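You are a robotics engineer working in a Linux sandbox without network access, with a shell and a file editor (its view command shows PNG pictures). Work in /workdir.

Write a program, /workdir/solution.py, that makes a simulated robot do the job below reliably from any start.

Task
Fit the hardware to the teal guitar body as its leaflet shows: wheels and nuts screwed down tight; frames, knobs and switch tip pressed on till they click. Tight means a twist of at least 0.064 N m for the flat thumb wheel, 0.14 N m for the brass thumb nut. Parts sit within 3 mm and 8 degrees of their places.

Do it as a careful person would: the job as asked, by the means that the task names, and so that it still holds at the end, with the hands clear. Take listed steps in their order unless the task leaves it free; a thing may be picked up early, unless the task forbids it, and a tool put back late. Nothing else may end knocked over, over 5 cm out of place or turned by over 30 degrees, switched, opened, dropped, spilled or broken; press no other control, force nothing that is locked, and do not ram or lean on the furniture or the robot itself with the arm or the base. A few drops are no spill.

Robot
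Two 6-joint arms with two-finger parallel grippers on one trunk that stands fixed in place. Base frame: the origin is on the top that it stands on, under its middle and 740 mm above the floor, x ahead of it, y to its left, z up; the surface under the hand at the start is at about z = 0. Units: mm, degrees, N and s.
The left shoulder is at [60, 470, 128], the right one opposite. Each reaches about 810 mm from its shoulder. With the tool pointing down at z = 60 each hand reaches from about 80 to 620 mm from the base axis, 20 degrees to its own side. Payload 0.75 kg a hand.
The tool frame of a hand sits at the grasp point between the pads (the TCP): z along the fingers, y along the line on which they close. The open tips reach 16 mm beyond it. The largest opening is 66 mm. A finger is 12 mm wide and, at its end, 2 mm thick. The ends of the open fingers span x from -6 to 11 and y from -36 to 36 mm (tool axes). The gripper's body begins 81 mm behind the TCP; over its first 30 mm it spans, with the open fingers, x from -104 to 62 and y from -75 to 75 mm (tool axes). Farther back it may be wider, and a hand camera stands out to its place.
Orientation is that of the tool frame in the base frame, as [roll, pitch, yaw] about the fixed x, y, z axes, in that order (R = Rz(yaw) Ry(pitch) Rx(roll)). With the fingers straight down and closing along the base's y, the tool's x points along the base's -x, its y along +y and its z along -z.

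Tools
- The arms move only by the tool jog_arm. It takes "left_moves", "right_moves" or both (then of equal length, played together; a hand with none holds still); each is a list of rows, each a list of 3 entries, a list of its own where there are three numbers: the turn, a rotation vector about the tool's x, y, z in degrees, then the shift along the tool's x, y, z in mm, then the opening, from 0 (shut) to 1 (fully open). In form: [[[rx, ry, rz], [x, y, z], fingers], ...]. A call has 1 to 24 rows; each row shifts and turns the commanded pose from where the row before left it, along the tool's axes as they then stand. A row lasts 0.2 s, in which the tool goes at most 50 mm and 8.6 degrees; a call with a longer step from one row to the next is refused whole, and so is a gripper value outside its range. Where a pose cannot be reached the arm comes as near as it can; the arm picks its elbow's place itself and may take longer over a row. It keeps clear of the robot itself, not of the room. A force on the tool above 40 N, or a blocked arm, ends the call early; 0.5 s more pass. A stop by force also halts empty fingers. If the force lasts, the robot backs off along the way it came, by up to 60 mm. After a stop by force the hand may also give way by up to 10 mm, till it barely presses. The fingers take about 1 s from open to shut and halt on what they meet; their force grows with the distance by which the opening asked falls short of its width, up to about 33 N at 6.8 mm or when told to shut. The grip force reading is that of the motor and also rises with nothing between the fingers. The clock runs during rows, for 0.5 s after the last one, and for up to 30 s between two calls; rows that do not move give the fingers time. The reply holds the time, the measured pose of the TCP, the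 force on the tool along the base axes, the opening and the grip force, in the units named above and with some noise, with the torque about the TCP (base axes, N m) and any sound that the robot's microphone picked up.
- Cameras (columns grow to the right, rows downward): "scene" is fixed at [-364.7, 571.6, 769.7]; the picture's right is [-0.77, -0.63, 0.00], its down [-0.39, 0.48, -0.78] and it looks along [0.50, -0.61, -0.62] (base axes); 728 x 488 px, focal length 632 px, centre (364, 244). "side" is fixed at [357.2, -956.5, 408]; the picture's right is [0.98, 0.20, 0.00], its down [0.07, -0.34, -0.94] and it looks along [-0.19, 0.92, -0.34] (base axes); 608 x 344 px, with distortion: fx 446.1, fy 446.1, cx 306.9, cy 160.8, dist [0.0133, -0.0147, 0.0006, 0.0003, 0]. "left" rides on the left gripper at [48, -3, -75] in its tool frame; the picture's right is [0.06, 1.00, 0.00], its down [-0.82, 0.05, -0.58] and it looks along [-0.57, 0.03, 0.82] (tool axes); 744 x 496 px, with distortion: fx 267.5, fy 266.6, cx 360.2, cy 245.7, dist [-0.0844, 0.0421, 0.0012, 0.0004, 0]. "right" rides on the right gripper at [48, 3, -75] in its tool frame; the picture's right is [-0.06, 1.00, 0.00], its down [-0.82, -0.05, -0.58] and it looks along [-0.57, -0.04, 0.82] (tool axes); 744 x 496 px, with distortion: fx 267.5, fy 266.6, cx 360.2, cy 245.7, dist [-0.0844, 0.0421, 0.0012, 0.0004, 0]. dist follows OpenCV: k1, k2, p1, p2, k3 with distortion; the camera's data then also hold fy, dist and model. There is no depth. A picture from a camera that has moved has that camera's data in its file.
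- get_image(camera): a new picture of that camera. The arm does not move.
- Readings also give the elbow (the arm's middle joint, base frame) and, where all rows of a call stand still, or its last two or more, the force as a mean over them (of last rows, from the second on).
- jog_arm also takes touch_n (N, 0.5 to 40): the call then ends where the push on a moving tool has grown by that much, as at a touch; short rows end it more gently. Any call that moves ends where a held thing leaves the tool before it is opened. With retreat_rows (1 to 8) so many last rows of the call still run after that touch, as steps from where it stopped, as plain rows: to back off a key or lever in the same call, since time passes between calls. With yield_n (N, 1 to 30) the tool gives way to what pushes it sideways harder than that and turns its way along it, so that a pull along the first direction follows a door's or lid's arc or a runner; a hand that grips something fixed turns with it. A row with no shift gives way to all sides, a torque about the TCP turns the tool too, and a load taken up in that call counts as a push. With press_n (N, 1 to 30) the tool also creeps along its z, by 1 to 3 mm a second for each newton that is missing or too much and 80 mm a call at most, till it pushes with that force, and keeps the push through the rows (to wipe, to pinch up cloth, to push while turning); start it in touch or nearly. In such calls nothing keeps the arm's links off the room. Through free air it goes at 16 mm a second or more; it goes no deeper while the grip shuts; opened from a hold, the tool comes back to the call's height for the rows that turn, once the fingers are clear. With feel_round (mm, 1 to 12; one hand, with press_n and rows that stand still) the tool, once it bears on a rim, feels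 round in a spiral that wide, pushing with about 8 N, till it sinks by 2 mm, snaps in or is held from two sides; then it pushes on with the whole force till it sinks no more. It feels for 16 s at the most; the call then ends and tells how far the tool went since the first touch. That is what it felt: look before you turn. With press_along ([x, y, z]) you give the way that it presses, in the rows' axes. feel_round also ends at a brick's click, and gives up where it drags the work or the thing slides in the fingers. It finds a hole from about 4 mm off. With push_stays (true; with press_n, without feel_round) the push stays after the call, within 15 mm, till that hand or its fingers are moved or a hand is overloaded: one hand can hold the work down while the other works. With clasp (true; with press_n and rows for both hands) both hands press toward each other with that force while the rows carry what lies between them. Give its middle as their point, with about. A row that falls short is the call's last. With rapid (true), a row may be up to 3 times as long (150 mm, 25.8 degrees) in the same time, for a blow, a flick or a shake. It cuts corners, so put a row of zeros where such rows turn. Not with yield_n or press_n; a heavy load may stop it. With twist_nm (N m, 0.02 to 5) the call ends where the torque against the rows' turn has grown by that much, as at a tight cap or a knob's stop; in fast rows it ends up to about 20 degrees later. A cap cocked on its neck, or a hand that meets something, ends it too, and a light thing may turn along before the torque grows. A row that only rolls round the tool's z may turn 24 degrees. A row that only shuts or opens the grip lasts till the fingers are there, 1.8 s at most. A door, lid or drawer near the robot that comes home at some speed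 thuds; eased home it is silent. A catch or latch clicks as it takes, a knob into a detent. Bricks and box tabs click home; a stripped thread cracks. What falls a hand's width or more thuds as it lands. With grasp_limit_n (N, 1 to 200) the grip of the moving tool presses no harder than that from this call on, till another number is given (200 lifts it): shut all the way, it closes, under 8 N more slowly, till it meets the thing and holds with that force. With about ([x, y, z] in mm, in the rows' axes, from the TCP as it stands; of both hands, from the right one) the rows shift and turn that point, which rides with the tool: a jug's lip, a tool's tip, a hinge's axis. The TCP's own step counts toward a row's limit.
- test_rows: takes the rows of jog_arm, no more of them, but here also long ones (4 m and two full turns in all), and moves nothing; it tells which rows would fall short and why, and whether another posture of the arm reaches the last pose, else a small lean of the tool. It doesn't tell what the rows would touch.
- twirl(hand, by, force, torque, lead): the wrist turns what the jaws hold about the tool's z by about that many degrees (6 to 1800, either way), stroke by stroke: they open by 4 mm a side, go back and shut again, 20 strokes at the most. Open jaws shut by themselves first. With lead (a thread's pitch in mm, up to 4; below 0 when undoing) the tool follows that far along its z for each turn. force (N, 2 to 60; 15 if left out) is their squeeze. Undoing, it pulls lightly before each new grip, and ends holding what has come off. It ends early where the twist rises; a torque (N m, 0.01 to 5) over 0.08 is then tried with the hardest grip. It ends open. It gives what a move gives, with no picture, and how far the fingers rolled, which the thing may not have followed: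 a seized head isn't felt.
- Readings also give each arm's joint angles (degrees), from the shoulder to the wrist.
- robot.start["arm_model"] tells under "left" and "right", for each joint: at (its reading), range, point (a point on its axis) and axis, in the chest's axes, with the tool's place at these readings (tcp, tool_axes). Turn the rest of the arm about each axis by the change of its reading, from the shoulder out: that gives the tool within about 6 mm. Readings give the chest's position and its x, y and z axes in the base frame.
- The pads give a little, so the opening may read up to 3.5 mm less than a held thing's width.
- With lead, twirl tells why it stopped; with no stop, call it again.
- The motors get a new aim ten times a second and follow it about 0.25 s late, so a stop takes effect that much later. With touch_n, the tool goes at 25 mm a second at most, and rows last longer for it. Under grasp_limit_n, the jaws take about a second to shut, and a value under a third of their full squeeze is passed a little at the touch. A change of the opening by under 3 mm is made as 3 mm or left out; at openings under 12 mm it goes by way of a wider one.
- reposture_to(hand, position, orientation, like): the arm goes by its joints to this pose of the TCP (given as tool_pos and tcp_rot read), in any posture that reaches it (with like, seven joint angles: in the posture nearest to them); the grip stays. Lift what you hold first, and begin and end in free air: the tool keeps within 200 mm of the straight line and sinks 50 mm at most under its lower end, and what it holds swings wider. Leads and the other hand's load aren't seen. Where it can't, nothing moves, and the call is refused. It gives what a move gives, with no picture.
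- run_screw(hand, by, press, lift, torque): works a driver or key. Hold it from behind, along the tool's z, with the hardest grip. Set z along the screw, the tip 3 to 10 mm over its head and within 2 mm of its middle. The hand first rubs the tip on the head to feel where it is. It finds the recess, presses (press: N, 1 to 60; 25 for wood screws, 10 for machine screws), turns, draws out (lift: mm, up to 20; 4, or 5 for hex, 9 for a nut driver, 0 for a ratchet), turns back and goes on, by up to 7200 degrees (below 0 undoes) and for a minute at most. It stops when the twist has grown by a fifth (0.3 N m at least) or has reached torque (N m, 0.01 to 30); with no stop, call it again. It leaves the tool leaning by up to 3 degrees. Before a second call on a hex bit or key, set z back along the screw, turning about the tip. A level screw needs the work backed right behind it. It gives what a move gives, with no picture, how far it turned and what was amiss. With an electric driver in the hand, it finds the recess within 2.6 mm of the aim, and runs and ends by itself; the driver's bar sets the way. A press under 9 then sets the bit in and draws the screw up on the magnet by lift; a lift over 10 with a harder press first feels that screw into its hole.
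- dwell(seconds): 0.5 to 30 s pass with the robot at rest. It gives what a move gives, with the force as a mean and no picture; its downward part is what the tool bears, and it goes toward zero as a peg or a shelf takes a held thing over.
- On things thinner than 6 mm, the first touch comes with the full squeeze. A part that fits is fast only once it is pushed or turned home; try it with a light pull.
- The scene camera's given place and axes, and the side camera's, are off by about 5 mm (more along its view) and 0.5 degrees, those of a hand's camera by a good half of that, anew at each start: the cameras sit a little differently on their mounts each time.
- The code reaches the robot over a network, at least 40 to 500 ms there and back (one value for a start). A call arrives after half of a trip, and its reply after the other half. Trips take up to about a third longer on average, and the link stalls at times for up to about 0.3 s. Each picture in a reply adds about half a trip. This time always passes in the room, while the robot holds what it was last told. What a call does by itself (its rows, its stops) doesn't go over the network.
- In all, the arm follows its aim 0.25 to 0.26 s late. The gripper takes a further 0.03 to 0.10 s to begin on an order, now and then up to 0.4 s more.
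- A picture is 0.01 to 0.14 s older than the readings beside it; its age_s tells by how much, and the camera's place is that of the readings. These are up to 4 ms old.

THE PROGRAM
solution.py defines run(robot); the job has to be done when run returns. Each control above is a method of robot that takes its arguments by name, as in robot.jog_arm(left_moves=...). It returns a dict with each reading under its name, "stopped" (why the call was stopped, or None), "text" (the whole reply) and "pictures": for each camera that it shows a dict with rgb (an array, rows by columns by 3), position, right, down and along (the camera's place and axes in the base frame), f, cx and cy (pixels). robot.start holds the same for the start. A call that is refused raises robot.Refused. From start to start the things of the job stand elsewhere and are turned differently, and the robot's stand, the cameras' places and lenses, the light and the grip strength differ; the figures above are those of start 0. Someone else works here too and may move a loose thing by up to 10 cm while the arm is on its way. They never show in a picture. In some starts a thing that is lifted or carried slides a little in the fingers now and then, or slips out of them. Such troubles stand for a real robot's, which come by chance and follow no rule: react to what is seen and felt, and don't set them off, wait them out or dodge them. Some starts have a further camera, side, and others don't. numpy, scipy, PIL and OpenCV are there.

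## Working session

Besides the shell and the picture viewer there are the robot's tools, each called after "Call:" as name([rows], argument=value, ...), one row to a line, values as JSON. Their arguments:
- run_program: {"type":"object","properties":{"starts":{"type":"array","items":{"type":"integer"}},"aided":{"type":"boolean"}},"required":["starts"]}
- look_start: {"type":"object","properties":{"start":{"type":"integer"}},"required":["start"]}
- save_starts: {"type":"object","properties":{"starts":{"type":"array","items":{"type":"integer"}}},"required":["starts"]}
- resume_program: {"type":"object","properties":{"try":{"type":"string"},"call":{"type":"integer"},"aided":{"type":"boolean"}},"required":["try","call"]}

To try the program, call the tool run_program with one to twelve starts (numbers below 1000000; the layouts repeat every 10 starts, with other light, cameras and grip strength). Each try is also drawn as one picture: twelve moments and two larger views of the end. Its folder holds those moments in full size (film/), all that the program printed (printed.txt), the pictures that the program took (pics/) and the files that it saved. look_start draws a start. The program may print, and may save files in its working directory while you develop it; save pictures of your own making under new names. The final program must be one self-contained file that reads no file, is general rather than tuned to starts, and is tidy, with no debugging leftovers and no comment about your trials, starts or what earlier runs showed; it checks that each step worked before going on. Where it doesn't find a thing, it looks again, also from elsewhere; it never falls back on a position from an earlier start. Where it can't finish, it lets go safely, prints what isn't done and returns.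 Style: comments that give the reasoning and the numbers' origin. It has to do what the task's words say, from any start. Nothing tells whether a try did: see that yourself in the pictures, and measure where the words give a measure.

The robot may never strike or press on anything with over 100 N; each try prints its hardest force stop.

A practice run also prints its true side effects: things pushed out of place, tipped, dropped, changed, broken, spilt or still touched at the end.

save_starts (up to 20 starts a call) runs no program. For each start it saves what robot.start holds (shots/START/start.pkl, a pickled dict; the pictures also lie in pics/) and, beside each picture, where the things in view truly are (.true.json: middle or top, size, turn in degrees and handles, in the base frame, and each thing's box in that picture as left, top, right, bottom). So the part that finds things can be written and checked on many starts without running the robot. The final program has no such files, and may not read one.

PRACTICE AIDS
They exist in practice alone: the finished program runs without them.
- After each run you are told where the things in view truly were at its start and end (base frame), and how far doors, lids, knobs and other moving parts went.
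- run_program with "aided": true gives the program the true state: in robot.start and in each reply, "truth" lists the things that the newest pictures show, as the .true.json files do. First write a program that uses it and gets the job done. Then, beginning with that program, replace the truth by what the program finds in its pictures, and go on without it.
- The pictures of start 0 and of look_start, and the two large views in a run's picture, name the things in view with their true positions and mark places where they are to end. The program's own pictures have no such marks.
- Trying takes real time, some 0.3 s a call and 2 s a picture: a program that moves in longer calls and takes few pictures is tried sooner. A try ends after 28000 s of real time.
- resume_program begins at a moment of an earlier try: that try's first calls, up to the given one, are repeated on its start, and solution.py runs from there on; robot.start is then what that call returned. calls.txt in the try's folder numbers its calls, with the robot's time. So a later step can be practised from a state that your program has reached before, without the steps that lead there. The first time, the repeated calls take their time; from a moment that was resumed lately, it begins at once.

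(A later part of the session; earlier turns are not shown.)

```bash
cd /workdir && ls -la . src dev tmp | head -120 && wc -l src/*
```

```text
.:
total 156
drwxr-xr-x 11 agent agent   4096 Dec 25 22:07 .
drwxr-xr-x 22 root  root    4096 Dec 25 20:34 ..
drwxr-xr-x  2 agent agent   4096 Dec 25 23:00 __pycache__
drwxr-xr-x  2 agent agent   4096 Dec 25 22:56 dev
-rwxr-xr-x  1 agent agent    245 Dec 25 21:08 mk.sh
drwxr-xr-x  4 agent agent   4096 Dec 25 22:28 old
drwxr-xr-x  2 agent agent   4096 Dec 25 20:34 pics
drwxr-xr-x 32 agent agent   4096 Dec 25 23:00 runs
drwxr-xr-x 22 agent agent   4096 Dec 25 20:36 shots
-rw-r--r--  1 agent agent 100215 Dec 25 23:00 solution.py
drwxr-xr-x  2 agent agent   4096 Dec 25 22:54 src
drwxr-xr-x  3 agent agent   4096 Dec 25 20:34 start0
drwxr-xr-x  3 agent agent   4096 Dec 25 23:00 tmp

dev:
total 84
drwxr-xr-x  2 agent agent 4096 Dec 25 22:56 .
drwxr-xr-x 11 agent agent 4096 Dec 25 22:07 ..
-rw-r--r--  1 agent agent   47 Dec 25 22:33 all.py
-rw-r--r--  1 agent agent  978 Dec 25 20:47 cam.py
-rw-r--r--  1 agent agent 5512 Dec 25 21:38 common.py
-rw-r--r--  1 agent agent  489 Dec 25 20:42 e1.py
-rw-r--r--  1 agent agent 1945 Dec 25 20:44 e2.py
-rw-r--r--  1 agent agent 2844 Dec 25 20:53 eng.py
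-rw-r--r--  1 agent agent 5089 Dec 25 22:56 harness.py
-rw-r--r--  1 agent agent 3076 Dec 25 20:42 kin.py
-rw-r--r--  1 agent agent 2935 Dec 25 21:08 x1.py
-rw-r--r--  1 agent agent 1701 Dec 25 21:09 x2.py
-rw-r--r--  1 agent agent 1136 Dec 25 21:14 x3.py
-rw-r--r--  1 agent agent  836 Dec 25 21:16 x4.py
-rw-r--r--  1 agent agent 1026 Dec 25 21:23 x5.py
-rw-r--r--  1 agent agent 1246 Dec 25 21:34 x6.py
-rw-r--r--  1 agent agent 1580 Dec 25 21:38 x7.py
-rw-r--r--  1 agent agent 3372 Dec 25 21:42 x8.py
-rw-r--r--  1 agent agent 2829 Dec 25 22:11 x9.py

src:
total 120
drwxr-xr-x  2 agent agent  4096 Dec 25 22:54 .
drwxr-xr-x 11 agent agent  4096 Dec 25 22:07 ..
-rw-r--r--  1 agent agent  1710 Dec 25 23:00 1_base.py
-rw-r--r--  1 agent agent  5976 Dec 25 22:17 2_shapes.py
-rw-r--r--  1 agent agent  8678 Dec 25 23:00 3_models.py
-rw-r--r--  1 agent agent 13684 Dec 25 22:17 4_vision.py
-rw-r--r--  1 agent agent 15097 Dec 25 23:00 5_arm.py
-rw-r--r--  1 agent agent 11584 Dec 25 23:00 6_plan.py
-rw-r--r--  1 agent agent 17306 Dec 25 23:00 7_find.py
-rw-r--r--  1 agent agent 21044 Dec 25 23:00 8_job.py

tmp:
total 61704
drwxr-xr-x  3 agent agent     4096 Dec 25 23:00 .
drwxr-xr-x 11 agent agent     4096 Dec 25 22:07 ..
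-rw-r--r--  1 agent agent  2252659 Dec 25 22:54 a.png
-rw-r--r--  1 agent agent      406 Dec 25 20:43 an1.py
-rw-r--r--  1 agent agent      748 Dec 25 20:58 an2.py
-rw-r--r--  1 agent agent      746 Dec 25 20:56 arm1.py
-rw-r--r--  1 agent agent   862224 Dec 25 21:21 b.png
-rw-r--r--  1 agent agent     2175 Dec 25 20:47 ba0.pkl
-rw-r--r--  1 agent agent     2532 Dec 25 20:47 ba0.py
-rw-r--r--  1 agent agent     7429 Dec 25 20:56 ba1.pkl
-rw-r--r--  1 agent agent     7513 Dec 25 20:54 ba1.py
-rw-r--r--  1 agent agent     3529 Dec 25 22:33 bench_017_start0.pkl
-rw-r--r--  1 agent agent     3529 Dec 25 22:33 bench_018_start11.pkl
-rw-r--r--  1 agent agent     3529 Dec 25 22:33 bench_018_start13.pkl
-rw-r--r--  1 agent agent     3529 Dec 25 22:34 bench_018_start15.pkl
-rw-r--r--  1 agent agent     3529 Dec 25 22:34 bench_018_start17.pkl
-rw-r--r--  1 agent agent     3529 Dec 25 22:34 bench_018_start19.pkl
-rw-r--r--  1 agent agent     3529 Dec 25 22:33 bench_018_start2.pkl
-rw-r--r--  1 agent agent     3529 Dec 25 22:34 bench_018_start4.pkl
-rw-r--r--  1 agent agent     3529 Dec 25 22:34 bench_018_start6.pkl
-rw-r--r--  1 agent agent     3529 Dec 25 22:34 bench_018_start8.pkl
-rw-r--r--  1 agent agent     2708 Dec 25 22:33 cand_017_start0.txt
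-rw-r--r--  1 agent agent     2938 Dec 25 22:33 cand_018_start11.txt
-rw-r--r--  1 agent agent     2693 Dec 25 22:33 cand_018_start13.txt
-rw-r--r--  1 agent agent     2559 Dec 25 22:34 cand_018_start15.txt
-rw-r--r--  1 agent agent     3157 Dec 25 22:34 cand_018_start17.txt
-rw-r--r--  1 agent agent     3459 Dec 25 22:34 cand_018_start19.txt
-rw-r--r--  1 agent agent     2785 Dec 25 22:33 cand_018_start2.txt
-rw-r--r--  1 agent agent     2812 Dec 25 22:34 cand_018_start4.txt
-rw-r--r--  1 agent agent     3075 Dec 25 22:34 cand_018_start6.txt
-rw-r--r--  1 agent agent     3329 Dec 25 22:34 cand_018_start8.txt
-rw-r--r--  1 agent agent     1662 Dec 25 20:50 fing.py
-rw-r--r--  1 agent agent     3662 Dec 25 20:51 fing2.py
-rw-r--r--  1 agent agent   164947 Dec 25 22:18 found.pkl
-rw-r--r--  1 agent agent     3866 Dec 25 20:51 fs.pkl
-rw-r--r--  1 agent agent 53143832 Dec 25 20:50 fv.pkl
-rw-r--r--  1 agent agent     1026 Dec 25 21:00 gb.py
-rw-r--r--  1 agent agent     1586 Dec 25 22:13 ld.py
-rw-r--r--  1 agent agent     1207 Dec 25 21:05 maps.py
-rw-r--r--  1 agent agent      330 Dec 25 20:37 mont.py
-rw-r--r--  1 agent agent      719 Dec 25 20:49 mosaic.py
-rwxr-xr-x  1 agent agent       93 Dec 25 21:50 n.sh
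-rw-r--r--  1 agent agent      521 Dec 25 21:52 raw.py
-rw-r--r--  1 agent agent     1215 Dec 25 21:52 reg.py
-rw-r--r--  1 agent agent      870 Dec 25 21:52 reg2.py
-rwxr-xr-x  1 agent agent      925 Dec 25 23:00 s.sh
-rw-r--r--  1 agent agent  2117172 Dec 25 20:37 scenes0.png
-rw-r--r--  1 agent agent  2200397 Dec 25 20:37 scenes1.png
-rw-r--r--  1 agent agent  2189991 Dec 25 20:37 scenes2.png
drwxr-xr-x  2 agent agent     4096 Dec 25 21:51 sel
-rw-r--r--  1 agent agent      606 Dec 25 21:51 show.py
-rw-r--r--  1 agent agent      514 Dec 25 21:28 st.py
-rw-r--r--  1 agent agent      317 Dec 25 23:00 sub.py
-rw-r--r--  1 agent agent      944 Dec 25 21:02 t1.py
-rw-r--r--  1 agent agent     1338 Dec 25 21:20 t2.py
-rw-r--r--  1 agent agent     1524 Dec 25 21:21 t3.py
-rw-r--r--  1 agent agent     1042 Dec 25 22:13 t4.py
-rw-r--r--  1 agent agent     1534 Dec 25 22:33 t5.py
-rw-r--r--  1 agent agent      459 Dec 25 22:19 t6.py
-rw-r--r--  1 agent agent     1164 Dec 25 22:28 t7.py
-rw-r--r--  1 agent agent     1502 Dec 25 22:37 t8.py
-rw-r--r--  1 agent agent      825 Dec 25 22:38 t9.py
-rw-r--r--  1 agent agent     2220 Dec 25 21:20 tune.py
-rw-r--r--  1 agent agent      388 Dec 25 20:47 v.py
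   74 src/1_base.py
  117 src/2_shapes.py
  152 src/3_models.py
  261 src/4_vision.py
  313 src/5_arm.py
  235 src/6_plan.py
  320 src/7_find.py
  420 src/8_job.py
 1892 total
```

```bash
cd /workdir && cat src/1_base.py src/3_models.py
```

```text
"""Fit the hardware to the guitar body, in the order of its leaflet.

Units are mm, N and radians; poses are 4x4 matrices in the base frame.
"""
import re
from collections import namedtuple
from copy import copy
from functools import lru_cache

import cv2
import numpy as np
from scipy.interpolate import CubicSpline
from scipy.spatial.transform import Rotation

DEG = np.pi / 180
inv = np.linalg.inv
norm = np.linalg.norm


# ---------------------------------------------------------------- poses

def pose(rotation=None, position=(0, 0, 0)):
    T = np.eye(4)
    if rotation is not None:
        T[:3, :3] = rotation
    T[:3, 3] = position
    return T


def shift(x=0.0, y=0.0, z=0.0):
    return pose(None, (x, y, z))


def turn(axis, angle):
    """Rotation about the x, y or z axis (0, 1, 2)."""
    i, j = (axis + 1) % 3, (axis + 2) % 3
    T = np.eye(4)
    T[i, i] = T[j, j] = np.cos(angle)
    T[j, i] = np.sin(angle)
    T[i, j] = -T[j, i]
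    return T


def from_vector(v):
    """Pose from a shift and a rotation vector."""
    return pose(cv2.Rodrigues(np.array(v[3:], float))[0], v[:3])


def to_vector(T):
    return np.r_[T[:3, 3], Rotation.from_matrix(T[:3, :3]).as_rotvec()]


def apply(T, points):
    return np.asarray(points, float) @ T[:3, :3].T + T[:3, 3]


def wrap(angle, period=2 * np.pi):
    return (angle + period / 2) % period - period / 2


def heading(T):
    return np.arctan2(T[1, 0], T[0, 0])


def lean(T):
    """Angle between a pose's z axis and straight up."""
    return np.arccos(np.clip(T[2, 2], -1, 1))


def standing(x, y, z, yaw=0.0):
    return shift(x, y, z) @ turn(2, yaw)


DOWN = turn(1, np.pi)   # fingers down, closing along y, camera on the robot's side


# ---------------------------------------------------------------- the guitar
# All sizes were measured from hand-camera pictures.  The body's frame has its origin on the
# top face in the middle of the bridge cavity, y toward the neck and x toward the switch side.

BODY_HEIGHT = 42.0
OUTLINE = [
    (-34.6, 185.3), (-36.2, 184.3), (-39, 177.2), (-43, 163.8), (-47, 156.2), (-54.8, 160.3),
    (-58.9, 168.2), (-63.6, 177.8), (-72.9, 189.7), (-100.9, 187.7), (-112.8, 175.1),
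    (-117.9, 159.4), (-120.8, 138.4), (-117.4, 107.8), (-109.3, 86.2), (-105.9, 63),
    (-114.9, 36.9), (-129.1, 18.5), (-143.9, -7.4), (-152.2, -38.1), (-153.2, -61.2),
    (-152.1, -83.5), (-146.9, -116.1), (-131, -141.1), (-109.9, -157.2), (-83, -170.8),
    (-57.2, -169.1), (-42.7, -162.2), (-9.6, -146), (17.6, -144), (37.9, -150.5),
    (70.4, -164.4), (88.9, -170), (108.3, -165.6), (123.6, -151.7), (134.6, -139.8),
    (148.2, -112.5), (149.8, -88.4), (148.4, -63.8), (146.6, -34.9), (129.4, 16.6),
    (118.6, 32.6), (101.8, 60.8), (101.3, 89), (111.3, 110.2), (121, 130.7), (125.9, 161.9),
    (119.9, 192.9), (109.8, 214.8), (100.1, 222.8), (81.6, 224), (69.7, 214.5), (64.7, 201.1),
    (62.2, 191.3), (56.2, 177.1), (53, 174.6), (44.2, 178.4), (36.8, 185.8), (34.6, 187.9)]
NECK_POCKET = [(27.3, 186), (27.3, 127.8), (-27.3, 127.8), (-27.3, 186)]
NECK_CAVITY, BRIDGE_CAVITY = (0, 86), (0, 0)
CAVITY_DEPTH = 17.7
BRIDGE_POSTS = [(-37, -46), (37, -46)]
TAIL_STUDS = [(-41, -94), (41, -94)]
POTS = [(-90, 10), (-110, -36), (-107, -85), (-83, -130)]   # from the neck to the tail
GUARD_PINS = [(-68, 70), (-74, 134)]
SWITCH = (90, 156)

Post = namedtuple("Post", "base_radius shoulder radius top")
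BRIDGE_POST = Post(6.0, 4.5, 2.45, 23.2)
TAIL_STUD = Post(7.5, 3.6, 2.9, 24.4)
POT = Post(6.6, 2.5, 2.95, 12.2)
GUARD_PIN = Post(7.0, 7.5, 3.0, 13.3)
SWITCH_LEVER = Post(6.0, 7.5, 2.15, 18.6)


def body_outline(step):
    knots = np.r_[0, np.cumsum(norm(np.diff(OUTLINE, axis=0), axis=1))]
    curve, t = CubicSpline(knots, OUTLINE), np.arange(4, knots[-1] - 4, step)
    directions = curve(t, 1) / norm(curve(t, 1), axis=1)[:, None]
    return np.c_[curve(t), 0 * t], np.c_[directions, 0 * t]


def body_shape():
    marks = [body_outline(3.5), along_edges(NECK_POCKET, 0.0, 3.0, closed=False)]
    marks += [along_edges(rectangle(72, 40, at), 0.0, 3.0) for at in (NECK_CAVITY, BRIDGE_CAVITY)]
    solids = []
    for post, places in ((BRIDGE_POST, BRIDGE_POSTS), (TAIL_STUD, TAIL_STUDS), (POT, POTS),
                         (GUARD_PIN, GUARD_PINS), (SWITCH_LEVER, [SWITCH])):
        for at in places:
            # A base's wall mirrors the lacquer, so only its top rim makes a sure edge.
            if post is POT:
                a = np.arange(6) * np.pi / 3
                corners = at + post.base_radius * np.c_[np.cos(a), np.sin(a)]
                solids.append(Prism(corners, 0, post.shoulder, edges="top"))
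            else:
                solids.append(Cylinder(post.base_radius, 0, post.shoulder, at, edges="top"))
            solids.append(Cylinder(post.radius, post.shoulder, post.top - 0.6, at, edges="sides"))
    return Shape(solids, marks)


BODY = body_shape()


# ---------------------------------------------------------------- the parts
# A part's frame has its origin in the middle of its underside, z up and y along its length.

def washer_shape(radius, height, hole, edges="top foot sides"):
    return Shape([Cylinder(radius, 0, height, edges=edges)],
                 [along_circle(hole, height)], [along_circle(hole, 0)])


def plate_shape(corners, height, hole, holes, edges="top foot sides", marks=()):
    return Shape([Prism(corners, 0, height, edges)],
                 [along_circle(hole, height, at) for at in holes] + list(marks),
                 [along_circle(hole, 0, at) for at in holes])


def frame_shape():
    outer, inner, height = (47.2, 90), (39.6, 71.6), 9
    bars = [Prism(rectangle(3.8, 90, (side * 21.7, 0)), 0, height, "") for side in (-1, 1)]
    bars += [Prism(rectangle(47.2, 9.2, (0, side * 40.4)), 0, height, "") for side in (-1, 1)]
    return Shape(bars, [along_edges(rectangle(*size), z)
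                        for size in (outer, inner) for z in (0, height)])


PICKUP = Shape([Prism(rectangle(37.5, 69.6), 0, 34)],
               [along_circle(2.35, 34, (x, y)) for x in (-9.1, 9.1) for y in np.linspace(-25.4, 25.4, 6)])
FRAME = frame_shape()
WHEEL = washer_shape(9.5, 6, 2.85)
NUT = washer_shape(9.5, 11.7, 3.2)
RING = washer_shape(17.4, 3, 6.45, "top")
BRIDGE = plate_shape(rectangle(13.7, 89.7), 11, 3.2, [(0, -37), (0, 37)])
TAILPIECE = plate_shape(rectangle(18.7, 103.7), 12, 3.7, [(0, -41), (0, 41)])
GUARD = plate_shape([(18.1, -50), (18.1, 50), (-10.9, 50), (-22.9, 35.7), (-13.1, -38), (-1.2, -50)],
                    3, 3.7, [(5.1, -30), (-0.9, 34)], "top")
KNOB = Shape([Cylinder(12.6, 0, 13), Cylinder(11, 13, 15.7, edges="top")], [], [along_circle(3.3, 0)])
TIP = Shape([Cylinder(6.3, 0, 16, edges="foot sides"),
             Cylinder(6.3, 16, 21, edges="top sides", top_radius=3.3)], [], [along_circle(2.3, 0)])

# width lies between the jaws and grip is the pads' height over the underside.  spins counts the
# turns about z that leave a part the same; a round one is tried in 24.  colour is what tint()
# gives for it, and perches are the heights of the racks on which it may stand.
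Kind = namedtuple("Kind", "name shape width length height grip spins colour perches")
ROUND = 24
SILVER, BLACK, YELLOW = (0.4, 0.45), (-0.7, 0.45), (0.1, -0.6)
PICKGUARD = Kind("pickguard", GUARD, 36, 100, 3, 2, 1, SILVER, (14,))
BLACK_TAILPIECE = Kind("tailpiece", TAILPIECE, 18.7, 103.7, 12, 7.5, 2, BLACK, ())
SILVER_PICKUP = Kind("silver pickup", PICKUP, 37.5, 69.6, 34, 27, 2, SILVER, ())
BLACK_PICKUP = Kind("black pickup", PICKUP, 37.5, 69.6, 34, 27, 2, BLACK, ())
CREAM_FRAME = Kind("pickup frame", FRAME, 47.2, 90, 9, 6, 2, (-0.15, 0.05), ())
SILVER_BRIDGE = Kind("bridge", BRIDGE, 13.7, 89.7, 14, 7.5, 2, SILVER, ())
SWITCH_RING = Kind("switch ring", RING, 34.8, 34.8, 3, 3, ROUND, BLACK, (14,))
BLACK_KNOB = Kind("black knob", KNOB, 25.2, 25.2, 15.7, 7.5, ROUND, BLACK, (6,))
GOLD_KNOB = Kind("gold knob", KNOB, 25.2, 25.2, 15.7, 7.5, ROUND, YELLOW, (6,))
THUMB_WHEEL = Kind("thumb wheel", WHEEL, 19, 19, 6, 4.5, ROUND, SILVER, (12,))
THUMB_NUT = Kind("thumb nut", NUT, 19, 19, 11.7, 7, ROUND, YELLOW, (6,))
SWITCH_TIP = Kind("switch tip", TIP, 12.6, 12.6, 21, 11, ROUND, (0.4, 0.25), (6,))
# Large things are sought first, as a small shape can match a piece of one.
KINDS = [PICKGUARD, BLACK_TAILPIECE, SILVER_PICKUP, BLACK_PICKUP, CREAM_FRAME, SILVER_BRIDGE,
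         SWITCH_RING, BLACK_KNOB, GOLD_KNOB, THUMB_WHEEL, THUMB_NUT, SWITCH_TIP]

# The wheels' rack has its origin between the two wheels; the other rack has it under the ring.
WHEEL_RACK = Shape([Prism(rectangle(165, 110, (55, 0)), 0, 6, "top")]
                   + [Cylinder(2.5, 6, 18, (x, y), "") for x in (0, 55, 110) for y in (-27.5, 27.5)])
RING_RACK = Shape([Prism(rectangle(195, 52, (70, 0)), 0, 6, "top"),
                   Prism(rectangle(150, 16, (68, 0)), 6, 13, "")])

# The leaflet's card has its origin in the middle of its foot and x up its face.
CARD_WIDTH, CARD_LENGTH, CARD_SLOPE = 420, 304, 60 * DEG
CARD = Shape([Prism(rectangle(CARD_LENGTH, CARD_WIDTH, (CARD_LENGTH / 2, 0)), -1, 0, "top")])


# ---------------------------------------------------------------- the leaflet's steps
# Heights are of a part's underside over the body's top: entry where it first meets its post or
# cavity, rest where it stops without being pressed or turned, seat where it ends.

Step = namedtuple("Step", "kind at yaw entry rest seat finish")
ACROSS = np.pi / 2
STEPS = [
    Step(SILVER_PICKUP, NECK_CAVITY, ACROSS, 0, -CAVITY_DEPTH, -CAVITY_DEPTH, None),
    Step(BLACK_PICKUP, BRIDGE_CAVITY, ACROSS, 0, -CAVITY_DEPTH, -CAVITY_DEPTH, None),
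    *[Step(CREAM_FRAME, at, ACROSS, 16.3, 1, 0, "press") for at in (NECK_CAVITY, BRIDGE_CAVITY)],
    *[Step(THUMB_WHEEL, at, 0, BRIDGE_POST.top, 7.5, 4.5, "screw") for at in BRIDGE_POSTS],
    Step(BLACK_TAILPIECE, (0, -94), ACROSS, TAIL_STUD.top, 3.6, 3.6, None),
    Step(SILVER_BRIDGE, (0, -46), ACROSS, BRIDGE_POST.top, 10.5, 10.5, None),
    *[Step(THUMB_NUT, at, 0, TAIL_STUD.top, 21.6, 15.6, "screw") for at in TAIL_STUDS],
    Step(SWITCH_RING, SWITCH, 0, SWITCH_LEVER.shoulder, 0, 0, None),
    Step(PICKGUARD, (-73.1, 100), 0, GUARD_PIN.top, 7.5, 7.5, None),
    Step(SWITCH_TIP, SWITCH, 0, SWITCH_LEVER.top, 9, 8, "press"),
    *[Step(BLACK_KNOB, at, 0, POT.top, 3.3, 2.5, "press") for at in POTS[2:]],
    *[Step(GOLD_KNOB, at, 0, POT.top, 3.3, 2.5, "press") for at in POTS[:2]]]
```

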